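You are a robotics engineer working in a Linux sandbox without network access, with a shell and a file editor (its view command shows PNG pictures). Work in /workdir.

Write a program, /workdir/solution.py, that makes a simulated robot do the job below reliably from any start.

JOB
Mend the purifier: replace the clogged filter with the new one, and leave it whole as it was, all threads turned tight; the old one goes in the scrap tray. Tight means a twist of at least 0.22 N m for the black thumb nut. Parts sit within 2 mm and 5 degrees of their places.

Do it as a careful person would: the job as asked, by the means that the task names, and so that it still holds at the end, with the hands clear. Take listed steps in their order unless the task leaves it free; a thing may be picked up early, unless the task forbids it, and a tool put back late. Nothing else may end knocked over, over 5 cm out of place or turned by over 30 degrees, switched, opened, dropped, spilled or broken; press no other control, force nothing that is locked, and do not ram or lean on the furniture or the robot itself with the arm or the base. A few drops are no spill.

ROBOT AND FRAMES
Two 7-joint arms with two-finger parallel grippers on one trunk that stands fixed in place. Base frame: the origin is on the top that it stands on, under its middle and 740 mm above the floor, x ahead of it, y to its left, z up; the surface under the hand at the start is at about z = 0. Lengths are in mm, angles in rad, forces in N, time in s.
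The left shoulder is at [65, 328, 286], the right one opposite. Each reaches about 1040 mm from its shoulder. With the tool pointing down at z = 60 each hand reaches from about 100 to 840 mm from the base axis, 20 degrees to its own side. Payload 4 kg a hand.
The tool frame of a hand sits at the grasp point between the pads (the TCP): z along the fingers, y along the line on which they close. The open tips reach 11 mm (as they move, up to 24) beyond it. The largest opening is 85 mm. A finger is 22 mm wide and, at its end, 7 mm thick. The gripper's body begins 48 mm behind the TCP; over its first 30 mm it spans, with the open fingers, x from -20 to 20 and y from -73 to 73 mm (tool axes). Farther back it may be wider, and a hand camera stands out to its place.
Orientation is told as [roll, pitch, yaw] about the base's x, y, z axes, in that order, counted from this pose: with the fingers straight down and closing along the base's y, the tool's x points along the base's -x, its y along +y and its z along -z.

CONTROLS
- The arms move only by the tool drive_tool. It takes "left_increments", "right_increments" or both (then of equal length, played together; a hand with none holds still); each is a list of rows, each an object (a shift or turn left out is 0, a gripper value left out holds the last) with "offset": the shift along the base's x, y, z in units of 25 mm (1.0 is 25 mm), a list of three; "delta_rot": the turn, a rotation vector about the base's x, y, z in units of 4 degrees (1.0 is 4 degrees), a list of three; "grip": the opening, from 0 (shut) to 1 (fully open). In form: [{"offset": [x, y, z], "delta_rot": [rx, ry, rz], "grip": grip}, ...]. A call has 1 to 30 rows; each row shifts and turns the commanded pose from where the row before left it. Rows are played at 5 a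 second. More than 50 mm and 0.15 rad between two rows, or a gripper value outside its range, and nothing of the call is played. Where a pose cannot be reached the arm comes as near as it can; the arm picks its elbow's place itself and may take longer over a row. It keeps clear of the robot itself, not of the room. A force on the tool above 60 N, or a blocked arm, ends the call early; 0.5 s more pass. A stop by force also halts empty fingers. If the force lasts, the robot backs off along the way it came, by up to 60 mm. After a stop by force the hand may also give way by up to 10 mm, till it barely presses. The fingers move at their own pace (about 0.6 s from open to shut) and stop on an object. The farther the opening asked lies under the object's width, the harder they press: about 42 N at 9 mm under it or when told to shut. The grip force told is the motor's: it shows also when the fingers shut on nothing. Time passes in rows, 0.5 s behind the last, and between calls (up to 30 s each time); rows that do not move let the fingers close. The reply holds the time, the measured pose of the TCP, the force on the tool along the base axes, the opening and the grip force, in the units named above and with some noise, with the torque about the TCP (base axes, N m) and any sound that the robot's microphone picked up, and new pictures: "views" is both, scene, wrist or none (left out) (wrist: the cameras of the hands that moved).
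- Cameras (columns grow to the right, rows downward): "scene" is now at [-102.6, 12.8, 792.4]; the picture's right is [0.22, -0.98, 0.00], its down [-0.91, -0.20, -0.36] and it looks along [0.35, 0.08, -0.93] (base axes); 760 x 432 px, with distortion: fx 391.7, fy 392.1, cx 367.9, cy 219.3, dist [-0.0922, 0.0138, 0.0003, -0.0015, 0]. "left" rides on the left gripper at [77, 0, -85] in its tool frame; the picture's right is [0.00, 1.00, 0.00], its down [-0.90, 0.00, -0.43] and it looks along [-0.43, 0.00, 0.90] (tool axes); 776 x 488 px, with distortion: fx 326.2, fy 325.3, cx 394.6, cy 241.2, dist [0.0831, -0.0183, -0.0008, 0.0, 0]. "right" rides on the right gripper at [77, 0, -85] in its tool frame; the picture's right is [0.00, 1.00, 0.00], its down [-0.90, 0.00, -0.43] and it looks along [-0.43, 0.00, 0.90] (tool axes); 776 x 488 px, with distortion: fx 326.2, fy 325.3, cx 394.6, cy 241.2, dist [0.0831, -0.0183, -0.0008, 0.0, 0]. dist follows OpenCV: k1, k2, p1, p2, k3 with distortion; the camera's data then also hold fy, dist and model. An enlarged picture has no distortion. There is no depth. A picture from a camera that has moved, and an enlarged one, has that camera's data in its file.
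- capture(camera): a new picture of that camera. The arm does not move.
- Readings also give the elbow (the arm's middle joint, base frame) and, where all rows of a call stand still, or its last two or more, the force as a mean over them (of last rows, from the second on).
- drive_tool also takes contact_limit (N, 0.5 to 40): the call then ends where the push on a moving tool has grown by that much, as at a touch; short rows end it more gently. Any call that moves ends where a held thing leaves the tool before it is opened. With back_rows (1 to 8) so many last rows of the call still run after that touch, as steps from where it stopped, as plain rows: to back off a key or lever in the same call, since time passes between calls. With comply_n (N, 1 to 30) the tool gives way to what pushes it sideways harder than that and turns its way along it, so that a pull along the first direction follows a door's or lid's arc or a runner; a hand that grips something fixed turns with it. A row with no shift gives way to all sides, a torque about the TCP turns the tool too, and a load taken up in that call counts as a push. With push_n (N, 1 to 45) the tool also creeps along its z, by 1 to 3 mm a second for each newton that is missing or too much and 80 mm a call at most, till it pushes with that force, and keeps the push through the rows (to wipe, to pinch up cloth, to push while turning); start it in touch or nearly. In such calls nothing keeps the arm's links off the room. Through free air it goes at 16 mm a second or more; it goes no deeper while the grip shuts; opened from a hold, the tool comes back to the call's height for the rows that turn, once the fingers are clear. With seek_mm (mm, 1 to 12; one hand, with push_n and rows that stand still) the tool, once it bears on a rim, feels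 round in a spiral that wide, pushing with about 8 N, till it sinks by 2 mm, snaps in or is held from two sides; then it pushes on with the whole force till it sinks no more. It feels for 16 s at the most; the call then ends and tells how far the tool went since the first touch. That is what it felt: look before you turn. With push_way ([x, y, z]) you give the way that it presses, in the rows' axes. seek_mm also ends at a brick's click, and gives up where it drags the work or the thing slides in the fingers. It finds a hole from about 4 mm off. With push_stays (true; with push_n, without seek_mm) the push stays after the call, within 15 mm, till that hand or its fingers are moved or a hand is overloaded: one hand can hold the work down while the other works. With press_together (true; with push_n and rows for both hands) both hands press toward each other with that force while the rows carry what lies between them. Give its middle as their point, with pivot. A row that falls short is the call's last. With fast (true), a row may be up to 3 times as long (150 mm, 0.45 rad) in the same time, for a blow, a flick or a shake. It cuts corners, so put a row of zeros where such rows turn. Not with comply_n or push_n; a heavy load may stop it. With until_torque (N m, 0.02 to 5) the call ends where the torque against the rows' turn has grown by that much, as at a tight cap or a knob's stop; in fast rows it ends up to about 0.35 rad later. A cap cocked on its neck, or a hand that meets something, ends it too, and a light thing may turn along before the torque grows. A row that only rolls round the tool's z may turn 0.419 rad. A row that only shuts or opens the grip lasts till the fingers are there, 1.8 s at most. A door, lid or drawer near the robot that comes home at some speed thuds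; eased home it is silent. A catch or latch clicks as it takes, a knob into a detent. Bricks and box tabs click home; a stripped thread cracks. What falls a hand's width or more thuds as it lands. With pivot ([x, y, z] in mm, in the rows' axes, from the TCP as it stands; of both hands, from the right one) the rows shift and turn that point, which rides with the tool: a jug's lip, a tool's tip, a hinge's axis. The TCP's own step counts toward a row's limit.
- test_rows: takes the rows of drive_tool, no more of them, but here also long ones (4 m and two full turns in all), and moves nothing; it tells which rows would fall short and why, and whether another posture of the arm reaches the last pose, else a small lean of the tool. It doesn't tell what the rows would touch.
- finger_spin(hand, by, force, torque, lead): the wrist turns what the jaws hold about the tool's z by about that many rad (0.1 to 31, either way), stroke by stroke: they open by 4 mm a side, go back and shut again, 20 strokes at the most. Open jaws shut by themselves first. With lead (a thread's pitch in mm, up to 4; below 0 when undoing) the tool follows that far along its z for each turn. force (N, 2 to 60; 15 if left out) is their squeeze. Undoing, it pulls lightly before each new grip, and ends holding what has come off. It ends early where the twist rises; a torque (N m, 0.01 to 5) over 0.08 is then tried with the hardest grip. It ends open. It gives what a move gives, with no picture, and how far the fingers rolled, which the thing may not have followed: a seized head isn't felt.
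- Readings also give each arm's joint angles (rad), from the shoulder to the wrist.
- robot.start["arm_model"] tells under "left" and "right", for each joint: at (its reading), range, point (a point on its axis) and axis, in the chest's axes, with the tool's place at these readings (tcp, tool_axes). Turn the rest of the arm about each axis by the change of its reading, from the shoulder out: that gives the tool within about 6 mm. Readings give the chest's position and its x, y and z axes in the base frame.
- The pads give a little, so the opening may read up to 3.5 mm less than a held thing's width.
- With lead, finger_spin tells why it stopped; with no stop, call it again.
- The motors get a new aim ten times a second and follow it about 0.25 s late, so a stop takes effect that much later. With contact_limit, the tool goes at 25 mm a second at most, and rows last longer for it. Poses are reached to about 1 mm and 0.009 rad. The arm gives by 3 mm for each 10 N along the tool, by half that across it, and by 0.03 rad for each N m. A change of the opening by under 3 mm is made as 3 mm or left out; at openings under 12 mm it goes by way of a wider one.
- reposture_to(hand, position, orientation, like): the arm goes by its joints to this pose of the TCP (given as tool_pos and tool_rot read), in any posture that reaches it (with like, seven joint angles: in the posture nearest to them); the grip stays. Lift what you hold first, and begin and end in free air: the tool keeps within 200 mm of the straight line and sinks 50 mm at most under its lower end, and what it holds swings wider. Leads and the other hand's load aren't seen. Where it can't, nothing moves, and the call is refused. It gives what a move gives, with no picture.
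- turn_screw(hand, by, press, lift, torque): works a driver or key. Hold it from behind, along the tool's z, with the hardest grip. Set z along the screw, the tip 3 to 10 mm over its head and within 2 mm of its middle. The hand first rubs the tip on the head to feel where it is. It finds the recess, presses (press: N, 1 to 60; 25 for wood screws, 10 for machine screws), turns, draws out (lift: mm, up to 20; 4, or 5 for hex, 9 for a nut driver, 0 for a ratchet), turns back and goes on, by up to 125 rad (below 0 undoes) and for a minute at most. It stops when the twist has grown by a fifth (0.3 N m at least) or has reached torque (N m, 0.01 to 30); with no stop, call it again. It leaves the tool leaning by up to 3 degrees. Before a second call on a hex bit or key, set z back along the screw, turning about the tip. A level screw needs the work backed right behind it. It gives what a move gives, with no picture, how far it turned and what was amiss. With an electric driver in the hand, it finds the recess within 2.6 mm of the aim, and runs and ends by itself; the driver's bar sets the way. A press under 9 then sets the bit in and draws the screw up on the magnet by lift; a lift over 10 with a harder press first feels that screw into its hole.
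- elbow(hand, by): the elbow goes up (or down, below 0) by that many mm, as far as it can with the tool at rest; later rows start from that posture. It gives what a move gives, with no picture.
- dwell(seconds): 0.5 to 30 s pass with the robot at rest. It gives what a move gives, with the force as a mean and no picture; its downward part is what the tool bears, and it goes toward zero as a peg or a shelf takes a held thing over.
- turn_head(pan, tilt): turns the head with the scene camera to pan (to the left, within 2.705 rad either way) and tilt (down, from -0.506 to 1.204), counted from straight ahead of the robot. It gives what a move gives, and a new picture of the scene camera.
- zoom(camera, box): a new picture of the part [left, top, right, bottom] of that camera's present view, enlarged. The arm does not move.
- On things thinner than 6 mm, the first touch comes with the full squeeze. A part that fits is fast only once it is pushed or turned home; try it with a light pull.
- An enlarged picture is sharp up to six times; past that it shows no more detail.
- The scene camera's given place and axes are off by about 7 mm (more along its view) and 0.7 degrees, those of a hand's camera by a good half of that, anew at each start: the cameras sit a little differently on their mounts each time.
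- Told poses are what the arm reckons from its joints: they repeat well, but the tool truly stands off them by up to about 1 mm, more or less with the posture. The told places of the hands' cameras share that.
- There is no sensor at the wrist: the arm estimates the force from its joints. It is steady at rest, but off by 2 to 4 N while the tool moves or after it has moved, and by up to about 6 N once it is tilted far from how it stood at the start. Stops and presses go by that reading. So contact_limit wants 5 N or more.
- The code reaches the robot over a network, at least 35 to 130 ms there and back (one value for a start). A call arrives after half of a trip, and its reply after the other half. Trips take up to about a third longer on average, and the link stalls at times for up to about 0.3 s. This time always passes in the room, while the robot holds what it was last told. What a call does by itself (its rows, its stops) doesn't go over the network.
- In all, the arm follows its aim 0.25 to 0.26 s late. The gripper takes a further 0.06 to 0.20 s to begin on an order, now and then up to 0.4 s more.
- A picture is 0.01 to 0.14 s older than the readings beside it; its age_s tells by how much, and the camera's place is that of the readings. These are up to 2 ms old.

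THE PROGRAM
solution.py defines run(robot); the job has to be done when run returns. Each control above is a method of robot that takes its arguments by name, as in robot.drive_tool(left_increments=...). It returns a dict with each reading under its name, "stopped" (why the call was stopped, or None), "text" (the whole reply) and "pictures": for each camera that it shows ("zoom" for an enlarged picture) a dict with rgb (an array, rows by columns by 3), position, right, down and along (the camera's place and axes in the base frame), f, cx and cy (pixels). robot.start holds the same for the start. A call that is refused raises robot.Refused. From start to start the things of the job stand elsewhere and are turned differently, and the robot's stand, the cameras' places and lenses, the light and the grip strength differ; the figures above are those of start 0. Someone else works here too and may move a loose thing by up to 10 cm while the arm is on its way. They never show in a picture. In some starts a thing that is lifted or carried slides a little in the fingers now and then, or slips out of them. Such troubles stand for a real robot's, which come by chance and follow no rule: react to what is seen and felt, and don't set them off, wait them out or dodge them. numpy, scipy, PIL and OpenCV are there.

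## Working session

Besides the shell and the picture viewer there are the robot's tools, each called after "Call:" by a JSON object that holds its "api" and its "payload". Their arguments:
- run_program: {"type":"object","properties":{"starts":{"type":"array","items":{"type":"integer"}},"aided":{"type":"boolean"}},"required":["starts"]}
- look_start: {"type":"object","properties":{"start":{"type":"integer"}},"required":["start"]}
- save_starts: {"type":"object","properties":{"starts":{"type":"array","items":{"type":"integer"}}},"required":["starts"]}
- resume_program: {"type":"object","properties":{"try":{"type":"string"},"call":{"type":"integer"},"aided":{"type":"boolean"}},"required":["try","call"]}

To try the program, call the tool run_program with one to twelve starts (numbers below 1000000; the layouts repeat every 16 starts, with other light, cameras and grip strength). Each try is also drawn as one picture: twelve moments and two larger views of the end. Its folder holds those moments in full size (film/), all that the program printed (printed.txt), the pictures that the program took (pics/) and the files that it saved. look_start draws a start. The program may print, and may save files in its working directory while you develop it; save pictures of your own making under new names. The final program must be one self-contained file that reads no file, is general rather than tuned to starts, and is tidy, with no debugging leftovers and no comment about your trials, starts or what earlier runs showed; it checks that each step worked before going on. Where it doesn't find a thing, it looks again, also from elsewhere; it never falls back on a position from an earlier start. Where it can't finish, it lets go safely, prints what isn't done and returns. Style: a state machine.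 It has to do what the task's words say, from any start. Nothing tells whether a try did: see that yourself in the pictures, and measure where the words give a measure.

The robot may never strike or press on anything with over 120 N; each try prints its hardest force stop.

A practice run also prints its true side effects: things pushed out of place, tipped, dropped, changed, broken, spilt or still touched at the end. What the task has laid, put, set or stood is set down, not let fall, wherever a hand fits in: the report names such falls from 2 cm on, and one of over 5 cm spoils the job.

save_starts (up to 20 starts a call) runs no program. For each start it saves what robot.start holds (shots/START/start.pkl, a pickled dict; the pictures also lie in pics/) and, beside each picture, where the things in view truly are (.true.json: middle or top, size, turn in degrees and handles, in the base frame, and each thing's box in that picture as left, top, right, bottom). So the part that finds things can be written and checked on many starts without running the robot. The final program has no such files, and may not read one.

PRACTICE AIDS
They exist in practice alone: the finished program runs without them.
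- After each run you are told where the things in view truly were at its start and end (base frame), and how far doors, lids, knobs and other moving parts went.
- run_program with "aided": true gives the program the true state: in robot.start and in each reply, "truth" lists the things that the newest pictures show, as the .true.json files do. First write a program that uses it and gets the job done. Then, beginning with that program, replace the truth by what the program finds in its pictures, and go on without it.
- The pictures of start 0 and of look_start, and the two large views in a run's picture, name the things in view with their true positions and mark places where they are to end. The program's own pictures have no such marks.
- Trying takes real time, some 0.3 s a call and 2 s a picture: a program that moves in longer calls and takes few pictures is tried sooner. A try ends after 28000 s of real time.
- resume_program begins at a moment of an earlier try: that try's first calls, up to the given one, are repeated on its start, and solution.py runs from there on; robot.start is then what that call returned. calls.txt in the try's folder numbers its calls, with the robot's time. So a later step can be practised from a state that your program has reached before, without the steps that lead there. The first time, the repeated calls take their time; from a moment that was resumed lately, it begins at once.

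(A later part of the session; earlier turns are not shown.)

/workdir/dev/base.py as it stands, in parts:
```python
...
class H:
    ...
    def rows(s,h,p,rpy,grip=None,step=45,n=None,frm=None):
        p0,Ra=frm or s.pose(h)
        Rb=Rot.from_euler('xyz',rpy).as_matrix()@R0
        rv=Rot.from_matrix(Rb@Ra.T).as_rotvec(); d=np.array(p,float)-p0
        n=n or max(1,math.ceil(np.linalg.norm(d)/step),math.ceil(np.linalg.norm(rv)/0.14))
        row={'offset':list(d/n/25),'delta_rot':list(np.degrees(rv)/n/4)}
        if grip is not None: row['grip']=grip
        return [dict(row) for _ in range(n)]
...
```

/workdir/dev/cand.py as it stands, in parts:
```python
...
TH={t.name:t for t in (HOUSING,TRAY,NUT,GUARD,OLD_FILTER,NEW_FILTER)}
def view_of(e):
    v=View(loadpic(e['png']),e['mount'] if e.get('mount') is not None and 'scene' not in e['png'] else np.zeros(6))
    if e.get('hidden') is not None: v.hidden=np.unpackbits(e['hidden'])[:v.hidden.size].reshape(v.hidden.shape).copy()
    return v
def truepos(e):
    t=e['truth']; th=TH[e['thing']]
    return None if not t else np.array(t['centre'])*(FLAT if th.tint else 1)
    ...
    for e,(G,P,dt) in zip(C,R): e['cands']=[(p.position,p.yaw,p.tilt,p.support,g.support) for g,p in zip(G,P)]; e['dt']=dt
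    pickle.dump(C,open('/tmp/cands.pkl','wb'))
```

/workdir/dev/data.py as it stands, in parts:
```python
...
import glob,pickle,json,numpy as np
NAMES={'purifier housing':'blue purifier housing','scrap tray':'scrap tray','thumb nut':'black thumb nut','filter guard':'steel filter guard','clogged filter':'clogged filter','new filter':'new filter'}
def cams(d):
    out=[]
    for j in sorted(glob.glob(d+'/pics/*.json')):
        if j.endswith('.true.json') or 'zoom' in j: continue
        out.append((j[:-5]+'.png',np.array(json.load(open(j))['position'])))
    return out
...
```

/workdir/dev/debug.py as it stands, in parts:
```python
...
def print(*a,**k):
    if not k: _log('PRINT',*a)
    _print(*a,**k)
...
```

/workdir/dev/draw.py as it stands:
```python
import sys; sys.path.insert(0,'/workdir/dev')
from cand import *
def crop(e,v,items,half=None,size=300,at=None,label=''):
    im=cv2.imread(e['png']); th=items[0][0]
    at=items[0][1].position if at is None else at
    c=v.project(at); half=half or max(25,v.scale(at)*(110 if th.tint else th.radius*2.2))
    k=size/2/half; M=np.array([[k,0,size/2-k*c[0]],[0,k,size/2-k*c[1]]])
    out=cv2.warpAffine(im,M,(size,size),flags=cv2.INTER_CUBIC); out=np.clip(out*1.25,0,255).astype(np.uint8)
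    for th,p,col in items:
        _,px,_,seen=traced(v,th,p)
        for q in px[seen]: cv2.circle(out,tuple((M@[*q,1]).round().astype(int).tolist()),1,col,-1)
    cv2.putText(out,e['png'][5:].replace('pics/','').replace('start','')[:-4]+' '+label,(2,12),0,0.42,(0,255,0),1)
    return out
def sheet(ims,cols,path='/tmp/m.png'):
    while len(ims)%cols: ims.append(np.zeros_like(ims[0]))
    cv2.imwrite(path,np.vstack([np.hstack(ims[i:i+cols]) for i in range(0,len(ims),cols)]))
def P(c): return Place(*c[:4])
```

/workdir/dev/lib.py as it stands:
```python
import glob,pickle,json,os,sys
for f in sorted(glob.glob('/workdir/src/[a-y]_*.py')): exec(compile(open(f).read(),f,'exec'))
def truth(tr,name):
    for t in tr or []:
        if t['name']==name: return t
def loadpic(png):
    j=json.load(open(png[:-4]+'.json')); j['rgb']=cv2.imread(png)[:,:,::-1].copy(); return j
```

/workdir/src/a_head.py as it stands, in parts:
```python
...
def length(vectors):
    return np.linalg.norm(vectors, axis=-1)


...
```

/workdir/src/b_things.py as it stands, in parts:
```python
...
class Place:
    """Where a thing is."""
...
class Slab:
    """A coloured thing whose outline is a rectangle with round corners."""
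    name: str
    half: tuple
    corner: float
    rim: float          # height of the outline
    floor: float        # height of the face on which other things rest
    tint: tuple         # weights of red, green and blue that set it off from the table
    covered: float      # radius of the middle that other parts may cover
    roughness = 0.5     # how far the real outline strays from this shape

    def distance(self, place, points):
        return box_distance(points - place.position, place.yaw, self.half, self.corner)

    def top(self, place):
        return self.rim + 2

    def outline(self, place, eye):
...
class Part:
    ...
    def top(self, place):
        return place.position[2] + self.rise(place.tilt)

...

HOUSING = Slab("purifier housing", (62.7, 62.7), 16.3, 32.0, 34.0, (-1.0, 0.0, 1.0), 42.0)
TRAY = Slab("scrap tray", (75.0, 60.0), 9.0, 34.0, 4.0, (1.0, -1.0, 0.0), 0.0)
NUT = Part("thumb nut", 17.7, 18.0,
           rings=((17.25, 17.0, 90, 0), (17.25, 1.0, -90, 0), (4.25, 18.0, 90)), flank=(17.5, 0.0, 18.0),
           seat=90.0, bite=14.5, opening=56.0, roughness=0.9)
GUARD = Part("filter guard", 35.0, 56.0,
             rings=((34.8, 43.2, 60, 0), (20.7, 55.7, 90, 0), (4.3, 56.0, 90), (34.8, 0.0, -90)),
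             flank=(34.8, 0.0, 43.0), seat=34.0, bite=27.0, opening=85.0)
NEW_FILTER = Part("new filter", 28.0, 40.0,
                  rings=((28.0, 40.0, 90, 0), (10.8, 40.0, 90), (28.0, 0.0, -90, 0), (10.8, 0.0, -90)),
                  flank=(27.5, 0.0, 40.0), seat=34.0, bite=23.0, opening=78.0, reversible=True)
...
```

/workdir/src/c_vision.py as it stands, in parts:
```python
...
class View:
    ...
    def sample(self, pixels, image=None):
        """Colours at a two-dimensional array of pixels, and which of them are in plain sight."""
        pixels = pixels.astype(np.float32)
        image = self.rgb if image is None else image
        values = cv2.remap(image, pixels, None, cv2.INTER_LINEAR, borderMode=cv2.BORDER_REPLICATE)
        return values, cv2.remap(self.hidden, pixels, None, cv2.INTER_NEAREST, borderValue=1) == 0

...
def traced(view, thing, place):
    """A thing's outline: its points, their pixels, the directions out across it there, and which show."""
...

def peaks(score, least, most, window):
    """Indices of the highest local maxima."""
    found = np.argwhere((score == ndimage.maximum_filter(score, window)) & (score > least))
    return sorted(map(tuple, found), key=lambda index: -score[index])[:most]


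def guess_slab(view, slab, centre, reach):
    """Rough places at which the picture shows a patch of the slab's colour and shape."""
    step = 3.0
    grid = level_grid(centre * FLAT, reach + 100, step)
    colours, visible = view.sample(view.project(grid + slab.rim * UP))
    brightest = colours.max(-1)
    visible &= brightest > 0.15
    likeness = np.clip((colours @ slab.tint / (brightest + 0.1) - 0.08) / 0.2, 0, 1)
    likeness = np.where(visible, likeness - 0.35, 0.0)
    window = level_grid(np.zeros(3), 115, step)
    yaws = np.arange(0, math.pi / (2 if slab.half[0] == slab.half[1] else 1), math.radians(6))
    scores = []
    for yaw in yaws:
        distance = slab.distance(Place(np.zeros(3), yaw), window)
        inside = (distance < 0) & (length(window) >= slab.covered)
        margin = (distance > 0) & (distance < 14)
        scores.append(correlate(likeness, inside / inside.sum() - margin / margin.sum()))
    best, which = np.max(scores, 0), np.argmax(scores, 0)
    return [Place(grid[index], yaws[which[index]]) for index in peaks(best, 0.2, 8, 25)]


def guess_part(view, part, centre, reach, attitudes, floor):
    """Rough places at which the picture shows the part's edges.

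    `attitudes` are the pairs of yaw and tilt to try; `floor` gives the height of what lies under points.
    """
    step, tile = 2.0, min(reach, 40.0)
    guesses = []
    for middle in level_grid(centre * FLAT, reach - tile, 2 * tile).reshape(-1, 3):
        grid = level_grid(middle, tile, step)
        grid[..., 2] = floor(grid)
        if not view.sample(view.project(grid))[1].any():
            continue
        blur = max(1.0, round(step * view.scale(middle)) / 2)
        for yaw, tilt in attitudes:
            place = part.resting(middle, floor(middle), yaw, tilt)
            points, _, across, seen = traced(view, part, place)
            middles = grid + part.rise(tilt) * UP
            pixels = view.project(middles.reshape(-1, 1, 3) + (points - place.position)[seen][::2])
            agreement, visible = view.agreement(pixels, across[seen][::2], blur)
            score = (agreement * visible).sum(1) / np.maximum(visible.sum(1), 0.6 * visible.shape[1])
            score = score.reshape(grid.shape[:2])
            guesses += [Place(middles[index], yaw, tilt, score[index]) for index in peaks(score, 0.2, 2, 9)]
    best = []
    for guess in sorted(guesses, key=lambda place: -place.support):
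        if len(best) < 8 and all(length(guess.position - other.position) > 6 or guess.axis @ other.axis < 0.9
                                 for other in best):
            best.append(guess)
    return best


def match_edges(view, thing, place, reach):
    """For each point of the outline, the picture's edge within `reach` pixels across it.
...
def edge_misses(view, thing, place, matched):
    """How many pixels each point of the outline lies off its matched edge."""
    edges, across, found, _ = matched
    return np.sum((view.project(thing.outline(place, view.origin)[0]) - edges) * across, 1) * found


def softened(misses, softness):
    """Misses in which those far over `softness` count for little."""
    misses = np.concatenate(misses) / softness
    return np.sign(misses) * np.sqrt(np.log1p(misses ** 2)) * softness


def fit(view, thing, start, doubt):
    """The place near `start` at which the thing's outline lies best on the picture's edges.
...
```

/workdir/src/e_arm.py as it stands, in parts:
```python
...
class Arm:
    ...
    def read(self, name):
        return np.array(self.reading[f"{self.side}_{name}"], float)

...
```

View /tmp/m.png

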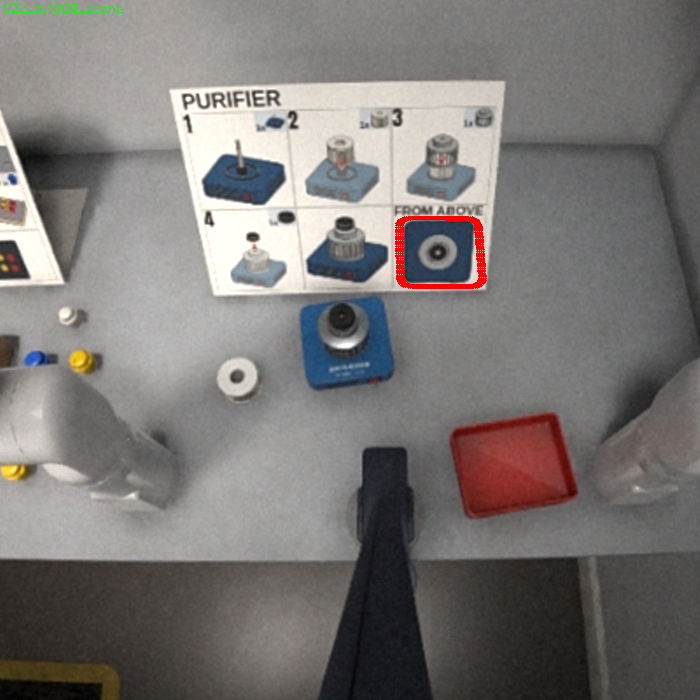

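```bash
cd /workdir && python - <<'EOF'
s=open('src/c_vision.py').read()
old=s[s.index('def peaks('):s.index('def guess_slab(')]
new='''def peaks(score, least, most, apart):
    """Indices of the highest scores that lie so many cells apart."""
    score = score.copy()
    for _ in range(most):
        row, column = np.unravel_index(score.argmax(), score.shape)
        if score[row, column] > least:
            yield row, column
        score[max(row - apart, 0):row + apart, max(column - apart, 0):column + apart] = least


'''
s=s.replace(old,new).replace("peaks(best, 0.2, 8, 25)","peaks(best, 0.2, 8, 14)").replace("peaks(score, 0.2, 2, 9)","peaks(score, 0.2, 2, 5)")
open('src/c_vision.py','w').write(s)
EOF
cat > /tmp/ring.py <<'EOF'
import sys; sys.path.insert(0,'/workdir/dev')
from draw import *
C=pickle.load(open('/tmp/cands.pkl','rb'))
for name in ('thumb nut','filter guard','new filter'):
    th=TH[name]; rows=[]
    for e in C:
        t=truepos(e)
        if e['thing']!=name or t is None or 'scene' in e['png'] or not e['mount'].any(): continue
        c=max(e['cands'],key=lambda c:c[3]-length(c[0]-t)/100); v=view_of(e); p=P(c); p.position=np.append(p.position[:2],t[2])
        m=match_edges(v,th,p,3.0 if th is not NUT else 5.0); rows.append((v,p,t,m))
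    n=len(th.rings)
    def model(s): return replace(th,rings=tuple((s[2*i],s[2*i+1],*r[2:]) for i,r in enumerate(th.rings)))
    s0=np.array([r[:2] for r in th.rings]).ravel()
    def res(s):
        T=model(s); out=[(s[:2*n]-s0)/3]
        for k,(v,p,t,m) in enumerate(rows):
            d=s[2*n+2*k:2*n+2*k+2]
            out+= [softened([edge_misses(v,T,Place(t+[*d,0]),m)],1.0)/3,d/0.8]
        return np.concatenate(out)
    r=least_squares(res,np.concatenate([s0,*[(p.position-t)[:2] for v,p,t,m in rows]]),max_nfev=12)
    print(name,r.x[:2*n].reshape(-1,2).round(2).tolist(),'was',s0.tolist(),'rms offset',r.x[2*n:].std().round(2))
    k=0
    for ring in th.rings:
        c=16 if ring[0]<8 else 32 if ring[0]<22 else 48
        print('   ring',ring[:2],'seen',np.mean([m[3][k:k+c].sum() for *_,m in rows]).round(1),'found',np.mean([m[2][k:k+c].sum() for *_,m in rows]).round(1)); k+=c
EOF
python /tmp/ring.py
```

```text
thumb nut [[17.38, 16.99], [16.64, 3.86], [4.05, 19.36]] was [17.25, 17.0, 17.25, 1.0, 4.25, 18.0] rms offset 0.41
   ring (17.25, 17.0) seen 31.8 found 30.5
   ring (17.25, 1.0) seen 10.8 found 10.7
   ring (4.25, 18.0) seen 16.0 found 14.8
filter guard [[34.6, 44.03], [20.61, 55.38], [4.31, 56.84], [34.8, 0.0]] was [34.8, 43.2, 20.7, 55.7, 4.3, 56.0, 34.8, 0.0] rms offset 0.47
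   ring (34.8, 43.2) seen 48.0 found 46.2
   ring (20.7, 55.7) seen 32.0 found 31.5
   ring (4.3, 56.0) seen 16.0 found 15.8
   ring (34.8, 0.0) seen 0.0 found 0.0
new filter [[27.67, 41.52], [10.65, 41.62], [27.37, 1.64], [10.8, -0.0]] was [28.0, 40.0, 10.8, 40.0, 28.0, 0.0, 10.8, 0.0] rms offset 0.54
   ring (28.0, 40.0) seen 48.0 found 46.8
   ring (10.8, 40.0) seen 32.0 found 32.0
   ring (28.0, 0.0) seen 15.7 found 14.6
   ring (10.8, 0.0) seen 0.0 found 0.0
```

```bash
cd /workdir && python - <<'EOF'
s=open('src/b_things.py').read()
s=s.replace('(62.7, 62.7), 16.3, 32.0, 34.0','(62.7, 62.7), 16.3, 30.8, 34.0')
s=s.replace('rings=((17.25, 17.0, 90, 0), (17.25, 1.0, -90, 0), (4.25, 18.0, 90)), flank=(17.5, 0.0, 18.0),','rings=((17.3, 16.0, 90, 0), (17.1, 2.0, -90, 0), (4.1, 18.0, 90), (4.1, 0.0, -90)),\n           flank=(17.5, 0.0, 18.0),')
s=s.replace('rings=((34.8, 43.2, 60, 0), (20.7, 55.7, 90, 0), (4.3, 56.0, 90), (34.8, 0.0, -90)),','rings=((34.7, 42.8, 60, 0), (20.7, 54.5, 90, 0), (4.3, 55.8, 90), (34.8, 0.0, -90)),')
s=s.replace('rings=((28.0, 40.0, 90, 0), (10.8, 40.0, 90), (28.0, 0.0, -90, 0), (10.8, 0.0, -90)),','rings=((27.7, 40.0, 90, 0), (10.7, 40.0, 90), (27.7, 0.0, -90, 0), (10.7, 0.0, -90)),')
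s=s.replace('''    def top(self, place):
        return self.rim + 2
''','''    def top(self, place):
        return self.rim + 3
''')
open('src/b_things.py','w').write(s)
EOF
cat > /tmp/ly.py <<'EOF'
import sys; sys.path.insert(0,'/workdir/dev')
from draw import *
from multiprocessing import Pool
def load():
    C=[]
    for d in ('runs/024_start4','runs/025_start3'):
        Pn=data.cams(d)
        for e in pickle.load(open(d+'/shapes.pkl','rb')):
            e['png']=[p for p,c in Pn if np.abs(c-e['cam']).max()<0.06][0]; e['thing']=e['part']
            if e['truth'] and e['truth']['tilt']>5: C.append(e)
    return C
def w(e):
    th=TH[e['thing']]; v=view_of(e); t=truepos(e); t0=time.time()
    att=[(0,0),(0,math.pi)]+[(y,math.pi/2) for y in np.arange(24)*math.pi/12]
    G=guess_part(v,th,t+[17,-13,0],40,att,lambda p:0*p[...,2]); t1=time.time()-t0
    Q=[fit(v,th,g,np.array([8,8,4,0.3 if 0.1<g.tilt<3 else 1e-3,0.02])) for g in G]
    Q.sort(key=lambda p:-p.support)
    return e,Q,t1
if __name__=='__main__':
    with Pool(2) as p: R=p.map(w,load())
    ims=[]
    for e,Q,t1 in R:
        print(e['png'][5:],e['part'],e['truth']['yaw'],e['truth']['tilt'],f'{t1:.1f}s',[((p.position-truepos(e)).round().tolist(),round(math.degrees(p.yaw)),round(math.degrees(p.tilt)),round(float(p.support),2)) for p in Q[:3]])
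        ims.append(crop(e,view_of(e),[(TH[e['thing']],Q[0],(0,0,255))],at=truepos(e)))
    sheet(ims,5)
EOF
python /tmp/ly.py
```

```text
024_start4/pics/251_right.png filter guard -165.0 90 0.2s [([-2.0, -2.0, 7.0], 105, 90, 0.77), ([-9.0, -1.0, -1.0], 193, 90, 0.48), ([-1.0, -6.0, 2.0], 285, 90, 0.48)]
024_start4/pics/256_right.png filter guard -165.0 90 0.2s [([2.0, 0.0, 4.0], 105, 89, 0.55), ([4.0, -14.0, 4.0], 285, 90, 0.49), ([3.0, -11.0, 3.0], 17, 90, 0.41)]
024_start4/pics/262_right.png filter guard -165.0 90 0.2s [([-2.0, -1.0, 1.0], 106, 90, 0.69), ([4.0, -8.0, 1.0], 285, 90, 0.58), ([-5.0, -22.0, -4.0], 285, 90, 0.58)]
024_start4/pics/283_right.png filter guard 117.0 180 0.2s [([-2.0, -0.0, 1.0], 0, 180, 0.63), ([2.0, 3.0, 8.0], 329, 90, 0.5), ([-4.0, 11.0, 5.0], 147, 90, 0.5)]
024_start4/pics/288_right.png filter guard 117.0 180 0.2s [([2.0, -0.0, 3.0], 0, 179, 0.56), ([-11.0, -4.0, 6.0], 150, 90, 0.46), ([0.0, -16.0, 4.0], 314, 90, 0.41)]
024_start4/pics/293_right.png filter guard 117.0 180 0.2s [([5.0, -2.0, 4.0], 0, 179, 0.69), ([8.0, -8.0, 9.0], 287, 90, 0.35), ([10.0, -1.0, 8.0], 90, 90, 0.33)]
024_start4/pics/312_right.png filter guard 15.0 90 0.2s [([-5.0, 11.0, 6.0], 105, 90, 0.71), ([-2.0, -2.0, 4.0], 285, 89, 0.71), ([-2.0, -4.0, -7.0], 0, 180, 0.45)]
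024_start4/pics/317_right.png filter guard 15.0 90 0.2s [([3.0, -3.0, 5.0], 286, 90, 0.79), ([-7.0, 10.0, -2.0], 106, 90, 0.74), ([25.0, 1.0, 0.0], 285, 90, 0.48)]
024_start4/pics/322_right.png filter guard 15.0 90 0.2s [([3.0, -5.0, -1.0], 285, 90, 0.83), ([-1.0, 10.0, -1.0], 106, 90, 0.53), ([15.0, -1.0, 2.0], 285, 90, 0.47)]
025_start3/pics/115_right.png thumb nut 165.0 90 0.2s [([-3.0, 0.0, -1.0], 73, 90, 0.53), ([-3.0, 0.0, -1.0], 252, 90, 0.49), ([0.0, 10.0, 0.0], 250, 90, 0.45)]
025_start3/pics/122_right.png thumb nut 165.0 90 0.2s [([4.0, -7.0, -1.0], 253, 90, 0.73), ([3.0, -7.0, -1.0], 73, 90, 0.69), ([4.0, -9.0, -9.0], 0, 180, 0.49)]
025_start3/pics/127_right.png thumb nut 165.0 90 0.2s [([0.0, -8.0, -1.0], 255, 90, 0.67), ([0.0, -8.0, -1.0], 75, 90, 0.64), ([-2.0, -16.0, -9.0], 0, 0, 0.52)]
```

View /tmp/m.png

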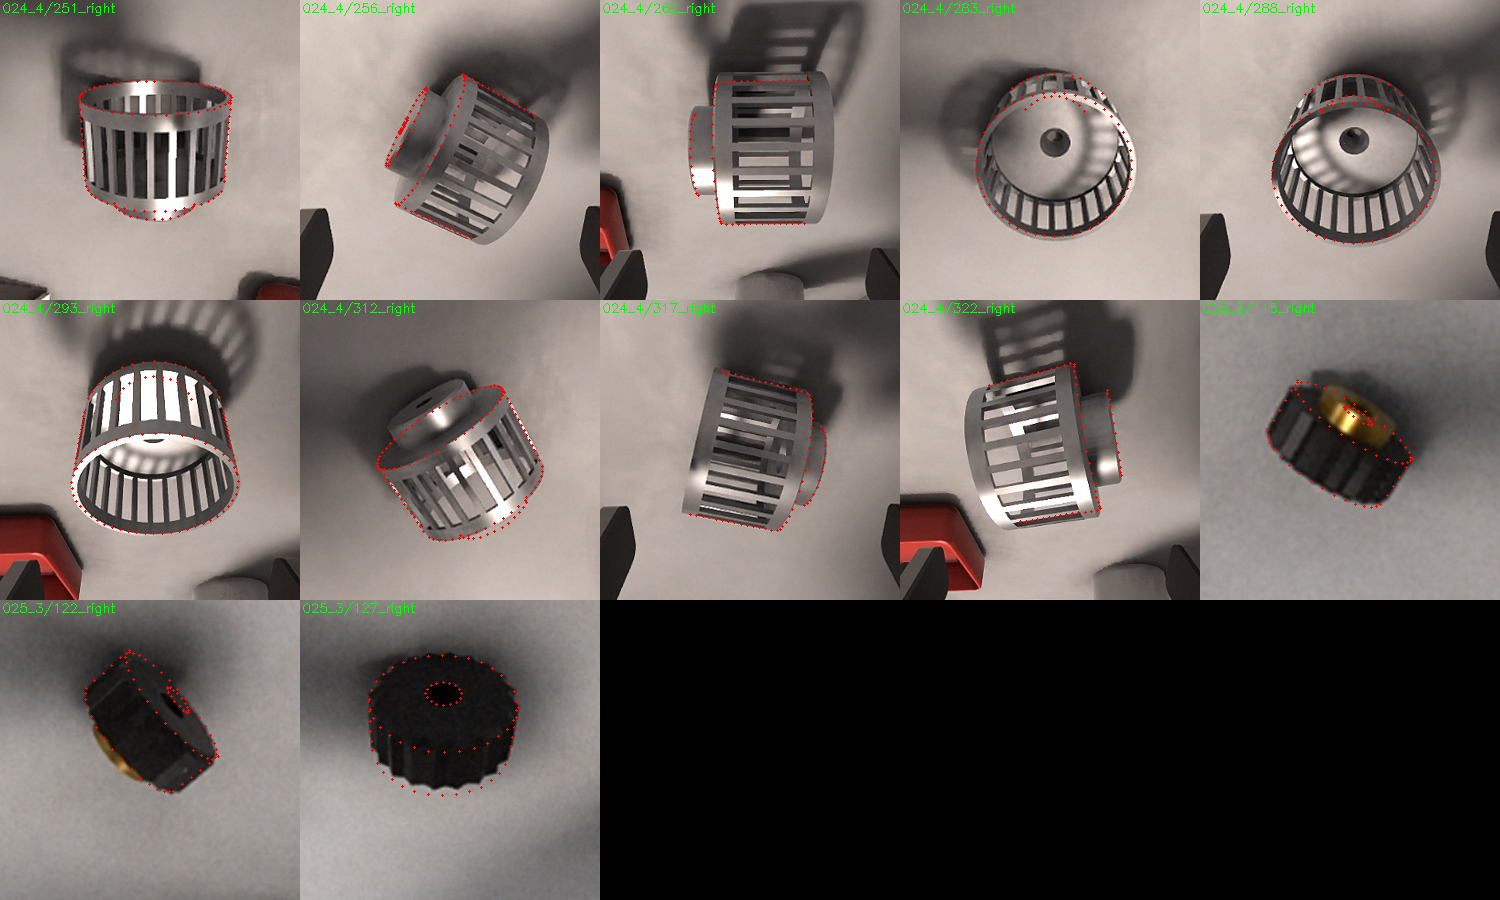

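```bash
cd /workdir && python - <<'EOF'
s=open('src/b_things.py').read()
s=s.replace('''rings=((17.3, 16.0, 90, 0), (17.1, 2.0, -90, 0), (4.1, 18.0, 90), (4.1, 0.0, -90)),
           flank=(17.5, 0.0, 18.0),
           seat''','''rings=((17.3, 17.0, 90, 0), (17.2, 4.5, -90, 0), (4.1, 18.0, 90), (9.5, 0.0, -90), (4.1, 0.0, -90)),
           flank=(17.5, 4.0, 18.0), seat''')
s=s.replace('(4.3, 55.8, 90), (34.8, 0.0, -90)),','(4.3, 55.8, 90), (34.8, 0.0, -90, 0),\n                    (32.3, 0.0, -90)),')
open('src/b_things.py','w').write(s)
EOF
python /tmp/ly.py; sed -i 's/def view_of(e):/def view_of(e,fix=True):/; s/^    return v$/    if fix and e.get("mount") is not None and e["mount"].any() and int(e["png"].split("\/")[1][:3])<27: v.origin=v.origin-1.2*UP\n    return v/' dev/cand.py; python dev/cand.py; python /tmp/s.py
```

```text
024_start4/pics/251_right.png filter guard -165.0 90 0.2s [([-2.0, -2.0, 7.0], 105, 90, 0.73), ([-1.0, -13.0, 1.0], 14, 90, 0.4), ([1.0, -5.0, -3.0], 285, 90, 0.39)]
024_start4/pics/256_right.png filter guard -165.0 90 0.2s [([3.0, 0.0, 8.0], 105, 90, 0.79), ([5.0, -15.0, 4.0], 285, 90, 0.43), ([17.0, 7.0, 2.0], 121, 90, 0.35)]
024_start4/pics/262_right.png filter guard -165.0 90 0.3s [([-6.0, -15.0, -3.0], 287, 90, 0.59), ([10.0, 2.0, 2.0], 104, 90, 0.47), ([-4.0, -1.0, 0.0], 110, 90, 0.41)]
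024_start4/pics/283_right.png filter guard 117.0 180 0.2s [([-2.0, -1.0, 1.0], 0, 180, 0.54), ([-10.0, 3.0, 5.0], 195, 90, 0.39), ([5.0, 6.0, 6.0], 3, 90, 0.39)]
024_start4/pics/288_right.png filter guard 117.0 180 0.2s [([0.0, -1.0, 2.0], 0, 180, 0.43), ([4.0, -9.0, 7.0], 329, 90, 0.39), ([-12.0, -4.0, 6.0], 149, 90, 0.38)]
024_start4/pics/293_right.png filter guard 117.0 180 0.2s [([2.0, -3.0, 2.0], 0, 181, 0.53), ([6.0, 9.0, 5.0], 89, 90, 0.34), ([9.0, -1.0, 6.0], 90, 90, 0.3)]
024_start4/pics/312_right.png filter guard 15.0 90 0.2s [([-2.0, -2.0, 7.0], 285, 90, 0.71), ([-5.0, 11.0, 6.0], 105, 91, 0.56), ([-2.0, 12.0, -3.0], 196, 90, 0.46)]
024_start4/pics/317_right.png filter guard 15.0 90 0.2s [([-4.0, -2.0, -2.0], 286, 90, 0.6), ([21.0, 17.0, 1.0], 104, 90, 0.49), ([25.0, 5.0, 2.0], 283, 90, 0.46)]
024_start4/pics/322_right.png filter guard 15.0 90 0.2s [([3.0, -5.0, -1.0], 286, 90, 0.63), ([-1.0, 10.0, -0.0], 105, 90, 0.57), ([-15.0, 13.0, -4.0], 107, 90, 0.38)]
025_start3/pics/115_right.png thumb nut 165.0 90 0.2s [([-3.0, 3.0, 1.0], 255, 90, 0.68), ([-4.0, -1.0, 0.0], 75, 90, 0.57), ([-2.0, 2.0, -9.0], 0, 0, 0.34)]
025_start3/pics/122_right.png thumb nut 165.0 90 0.2s [([4.0, -5.0, 1.0], 255, 90, 0.71), ([10.0, -17.0, -9.0], 0, 0, 0.53), ([3.0, -9.0, 1.0], 75, 90, 0.51)]
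025_start3/pics/127_right.png thumb nut 165.0 90 0.2s [([1.0, -7.0, -2.0], 254, 90, 0.81), ([1.0, -8.0, -1.0], 238, 90, 0.59), ([1.0, -6.0, -7.0], 0, 0, 0.56)]
('purifier housing', True) 19 true [0.83 0.84 0.95 1.  ] false [0.37 0.43 0.47 0.71] t 0.57 0.8 err [ 8.5 13.8 19.1]
('new filter', True) 18 true [0.71 0.73 0.86 0.87] false [0.61 0.66 0.72 0.8 ] t 1.36 1.8 err [ 9.2 20.5 21.3]
     021_start7/pics/009_scene.png 0.86 0.8
     023_start2/pics/009_scene.png 0.73 0.7
('purifier housing', False) 236 true [0.5  0.75 0.92 0.98] false [0.26 0.29 0.5  0.74] t 0.25 0.6 err [1.8 6.8 9.8]
     023_start2/pics/083_right.png 0.53 0.27
     023_start2/pics/090_right.png 0.56 0.3
     023_start2/pics/097_right.png 0.56 0.32
     023_start2/pics/105_right.png 0.5 0.33
     023_start2/pics/113_right.png 0.53 0.33
     023_start2/pics/123_right.png 0.6 0.36
('thumb nut', False) 34 true [0.63 0.74 0.81 0.83] false [0.4  0.46 0.52 0.56] t 0.84 1.2 err [0.8 1.7 2. ]
('filter guard', False) 30 true [0.6  0.66 0.73 0.77] false [0.37 0.44 0.57 0.6 ] t 0.97 1.2 err [0.7 1.5 1.5]
     023_start15/pics/092_right.png 0.6 0.31
('scrap tray', False) 16 true [0.41 0.52 0.64 0.71] false [0.34 0.4  0.55 0.62] t 0.41 0.5 err [1.1 2.1 3.2]
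     023_start1/pics/091_right.png 0.57 0.32
     023_start13/pics/096_left.png 0.56 0.3
     023_start14/pics/086_left.png 0.41 0.36
('new filter', False) 29 true [0.84 0.85 0.88 0.91] false [0.48 0.52 0.56 0.73] t 0.84 1.0 err [1.1 1.5 1.6]
bias along / across the camera direction (calibrated views)
('purifier housing', np.True_) 103 [ 0.17 -0.03  0.01] [0.8  0.73 0.07]
('thumb nut', np.True_) 25 [-0.06 -0.17 -0.01] [0.81 0.63 0.  ]
('filter guard', np.True_) 22 [-0.08  0.03 -0.02] [0.6  0.67 0.02]
('purifier housing', np.False_) 24 [-0.18 -0.19  0.02] [1.79 0.88 0.11]
('scrap tray', np.True_) 16 [ 0.06  0.18 -0.11] [0.75 1.15 0.04]
('new filter', np.True_) 15 [0.44 0.12 0.04] [0.89 0.55 0.01]
('new filter', np.False_) 14 [ 0.26  0.05 -0.06] [0.88 0.47 0.04]
('filter guard', np.False_) 8 [-0.06  0.09 -0.07] [0.42 0.55 0.03]
('thumb nut', np.False_) 9 [-0.08 -0.39 -0.01] [0.65 0.47 0.  ]
```

```bash
cd /workdir && python - <<'EOF'
s=open('src/b_things.py').read()
s=s.replace('(34.8, 0.0, -90, 0),\n                    (32.3, 0.0, -90)),','(34.8, 0.0, -90, 0)),')
s=s.replace('(75.0, 60.0), 9.0, 34.0, 4.0, (1.0, -1.0, 0.0), 0.0)','(75.0, 60.0), 9.0, 32.8, 4.0, (1.0, -1.0, 0.0), 0.0, 1.2)')
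s=s.replace("    roughness = 0.5     # how far","    roughness: float    # how far").replace("(-1.0, 0.0, 1.0), 42.0)","(-1.0, 0.0, 1.0), 42.0, 0.6)")
s=s.replace("seat=34.0, bite=27.0, opening=85.0)","seat=34.0, bite=27.0, opening=85.0, roughness=0.6)")
open('src/b_things.py','w').write(s)
s=open('src/c_vision.py').read()
s=s.replace("len(best) < 8 and","len(best) < 6 + len(attitudes) and").replace("peaks(score, 0.2, 2, 5)","peaks(score, 0.2, 3, 3)").replace("length(guess.position - other.position) > 6","length(guess.position - other.position) > 5")
open('src/c_vision.py','w').write(s)
EOF
python /tmp/ly.py
```

```text
024_start4/pics/251_right.png filter guard -165.0 90 0.2s [([-2.0, -2.0, 7.0], 105, 90, 0.77), ([1.0, -14.0, 3.0], 286, 89, 0.48), ([-10.0, -1.0, -0.0], 194, 90, 0.45)]
024_start4/pics/256_right.png filter guard -165.0 90 0.2s [([3.0, 0.0, 8.0], 105, 90, 0.79), ([4.0, -14.0, 4.0], 285, 90, 0.51), ([-2.0, 2.0, 1.0], 105, 90, 0.45)]
024_start4/pics/262_right.png filter guard -165.0 90 0.2s [([-6.0, -15.0, -3.0], 287, 90, 0.62), ([-2.0, -1.0, 1.0], 106, 90, 0.59), ([10.0, 2.0, 2.0], 104, 90, 0.57)]
024_start4/pics/283_right.png filter guard 117.0 180 0.2s [([-1.0, -0.0, 1.0], 0, 180, 0.64), ([-2.0, -0.0, 1.0], 0, 180, 0.63), ([-7.0, -1.0, -1.0], 0, 180, 0.41)]
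024_start4/pics/288_right.png filter guard 117.0 180 0.2s [([2.0, -0.0, 3.0], 0, 179, 0.61), ([2.0, -12.0, 6.0], 328, 90, 0.44), ([-6.0, 3.0, 6.0], 108, 90, 0.42)]
024_start4/pics/293_right.png filter guard 117.0 180 0.2s [([5.0, -2.0, 4.0], 0, 179, 0.73), ([-4.0, -5.0, -2.0], 0, 180, 0.48), ([-6.0, 2.0, -3.0], 0, 180, 0.44)]
024_start4/pics/312_right.png filter guard 15.0 90 0.2s [([-2.0, -2.0, 7.0], 285, 90, 0.71), ([-5.0, 11.0, 6.0], 105, 90, 0.71), ([3.0, 6.0, -5.0], 14, 90, 0.45)]
024_start4/pics/317_right.png filter guard 15.0 90 0.2s [([-4.0, -2.0, -2.0], 286, 90, 0.63), ([25.0, 5.0, 2.0], 283, 90, 0.5), ([21.0, 17.0, 1.0], 104, 90, 0.5)]
024_start4/pics/322_right.png filter guard 15.0 90 0.2s [([3.0, -5.0, -1.0], 286, 90, 0.67), ([-4.0, -7.0, -1.0], 286, 90, 0.62), ([-1.0, 10.0, -0.0], 105, 90, 0.59)]
025_start3/pics/115_right.png thumb nut 165.0 90 0.2s [([-3.0, 3.0, 1.0], 255, 90, 0.68), ([-4.0, -1.0, 0.0], 75, 90, 0.57), ([7.0, 9.0, -1.0], 254, 90, 0.39)]
025_start3/pics/122_right.png thumb nut 165.0 90 0.2s [([4.0, -5.0, 1.0], 255, 90, 0.71), ([22.0, -21.0, 0.0], 121, 90, 0.58), ([10.0, -17.0, -9.0], 0, 0, 0.53)]
025_start3/pics/127_right.png thumb nut 165.0 90 0.2s [([1.0, -7.0, -2.0], 254, 90, 0.81), ([1.0, -8.0, -1.0], 238, 90, 0.59), ([1.0, -6.0, -7.0], 0, 0, 0.56)]
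```

```bash
cd /workdir && cat > /tmp/col.py <<'EOF'
import sys; sys.path.insert(0,'/workdir/dev'); sys.path.insert(0,'/tmp')
from draw import *
C=pickle.load(open('/tmp/cands.pkl','rb'))
def feats(v,th,p):
    pts,px,_,seen=traced(v,th,p); hull=cv2.convexHull(px.astype(np.float32))[:,0]; c=hull.mean(0)
    col,vis=v.sample(np.array([c+k*(hull-c) for k in (0.5,0.65,0.8)])); body=np.median(col[vis],0) if vis.any() else np.zeros(3)
    col,vis=v.sample(np.array([c+k*(hull-c) for k in (1.3,1.6)])); col=col[vis] if vis.any() else np.ones((1,3))
    ar=np.median(col,0); grey=np.mean((np.ptp(col,axis=1)<0.25*col.max(1))&(col.max(1)<1.45))
    return [body.mean(),(body[0]-body[2])/(body.max()+.1),ar.mean(),(ar[2]-ar[0])/(ar.max()+.1),body.mean()/ar.mean(),grey]
from collections import defaultdict
S=defaultdict(list)
for e in C:
    th=TH[e['thing']]; t=truepos(e)
    if th.tint or t is None: continue
    v=view_of(e); sc='scene' in e['png']
    best=max([c for c in e['cands'] if length((c[0]-t)[:2])<(24 if sc else 4)],key=lambda c:c[3])
    S[th.name,sc,True].append(feats(v,th,P(best)))
    for c in e['cands']:
        if c[3]>0.48 and length((c[0]-t)[:2])>30: S[th.name,sc,False].append(feats(v,th,P(c))+[c[3]])
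np.set_printoptions(precision=2,suppress=True,linewidth=150)
print('body warm around blue ratio grey')
for k,v in S.items():
    v=np.array(v); print(k,len(v))
    if k[2]: print('  min',v.min(0),'\n  max',v.max(0))
    else: print(v[np.argsort(-v[:,-1])][:14])
EOF
python /tmp/col.py
```

```text
body warm around blue ratio grey
('new filter', True, True) 18
  min [ 1.78 -0.1   1.18 -0.02  1.3   0.1 ] 
  max [2.33 0.05 1.68 0.03 1.63 1.  ]
('new filter', True, False) 54
[[ 0.83 -0.09  0.6   0.4   1.38  0.13  0.8 ]
 [ 0.78 -0.11  0.6   0.4   1.29  0.15  0.77]
 [ 0.74 -0.13  0.6   0.4   1.24  0.16  0.76]
 [ 0.78 -0.12  0.61  0.4   1.27  0.15  0.7 ]
 [ 0.77 -0.14  0.61  0.41  1.26  0.15  0.68]
 [ 0.89 -0.07  0.61  0.41  1.45  0.13  0.67]
 [ 0.94 -0.05  0.61  0.4   1.53  0.13  0.67]
 [ 0.86 -0.03  0.63  0.41  1.37  0.18  0.66]
 [ 0.65 -0.3   0.63  0.38  1.04  0.13  0.64]
 [ 0.66 -0.29  0.63  0.38  1.05  0.14  0.63]
 [ 0.7  -0.17  0.6   0.42  1.17  0.13  0.63]
 [ 0.67 -0.21  0.6   0.42  1.11  0.15  0.63]
 [ 0.92 -0.02  0.63  0.41  1.48  0.18  0.62]
 [ 1.24 -0.06  1.28  0.31  0.97  0.18  0.62]]
('thumb nut', False, True) 34
  min [ 0.07  0.01  0.41 -0.01  0.08  1.  ] 
  max [0.56 0.06 1.16 0.03 0.51 1.  ]
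('thumb nut', False, False) 5
[[ 0.46 -0.04  0.62  0.04  0.74  1.    0.51]
 [ 0.64 -0.02  0.34  0.15  1.87  0.61  0.51]
 [ 0.75 -0.02  0.39  0.13  1.93  0.64  0.5 ]
 [ 0.41  0.02  0.62  0.    0.65  1.    0.49]
 [ 0.36 -0.41  0.64  0.19  0.56  0.79  0.48]]
('filter guard', False, True) 30
  min [ 0.62 -0.05  0.76 -0.11  0.61  0.5 ] 
  max [1.7  0.01 1.44 0.02 1.31 1.  ]
('new filter', False, True) 29
  min [ 0.66  0.    0.69 -0.02  0.66  0.38] 
  max [2.19 0.06 1.47 0.02 1.77 1.  ]
('filter guard', False, False) 7
[[ 1.81  0.04  0.81  0.46  2.25  0.05  0.6 ]
 [ 0.06  0.33  0.7   0.61  0.09  0.14  0.6 ]
 [ 0.47 -0.56  0.45  0.51  1.04  0.14  0.54]
 [ 1.03  0.49  0.83  0.63  1.23  0.    0.53]
 [ 0.68 -0.01  0.59  0.01  1.16  1.    0.53]
 [ 0.63 -0.44  1.01  0.01  0.62  0.85  0.5 ]
 [ 0.75  0.49  0.35 -0.63  2.11  0.    0.5 ]]
('new filter', False, False) 20
[[ 0.1   0.53  0.41 -0.63  0.24  0.03  0.73]
 [ 0.83  0.03  1.08 -0.    0.77  1.    0.57]
 [ 0.5  -0.36  0.69  0.61  0.72  0.06  0.56]
 [ 0.88 -0.03  0.66  0.03  1.34  1.    0.55]
 [ 0.29 -0.35  0.39  0.54  0.76  0.08  0.54]
 [ 0.79 -0.6   0.49  0.41  1.61  0.55  0.54]
 [ 1.11 -0.02  1.08  0.14  1.03  0.53  0.53]
 [ 1.02 -0.03  0.67  0.02  1.52  0.86  0.53]
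 [ 0.65 -0.62  0.53  0.5   1.24  0.12  0.52]
 [ 0.98 -0.03  0.69  0.02  1.42  0.83  0.52]
 [ 0.88 -0.03  0.65  0.04  1.37  0.94  0.51]
 [ 1.   -0.03  0.71  0.02  1.41  0.81  0.51]
 [ 1.02 -0.02  0.67  0.01  1.52  0.86  0.5 ]
 [ 0.46 -0.03  0.52  0.48  0.89  0.1   0.5 ]]
```

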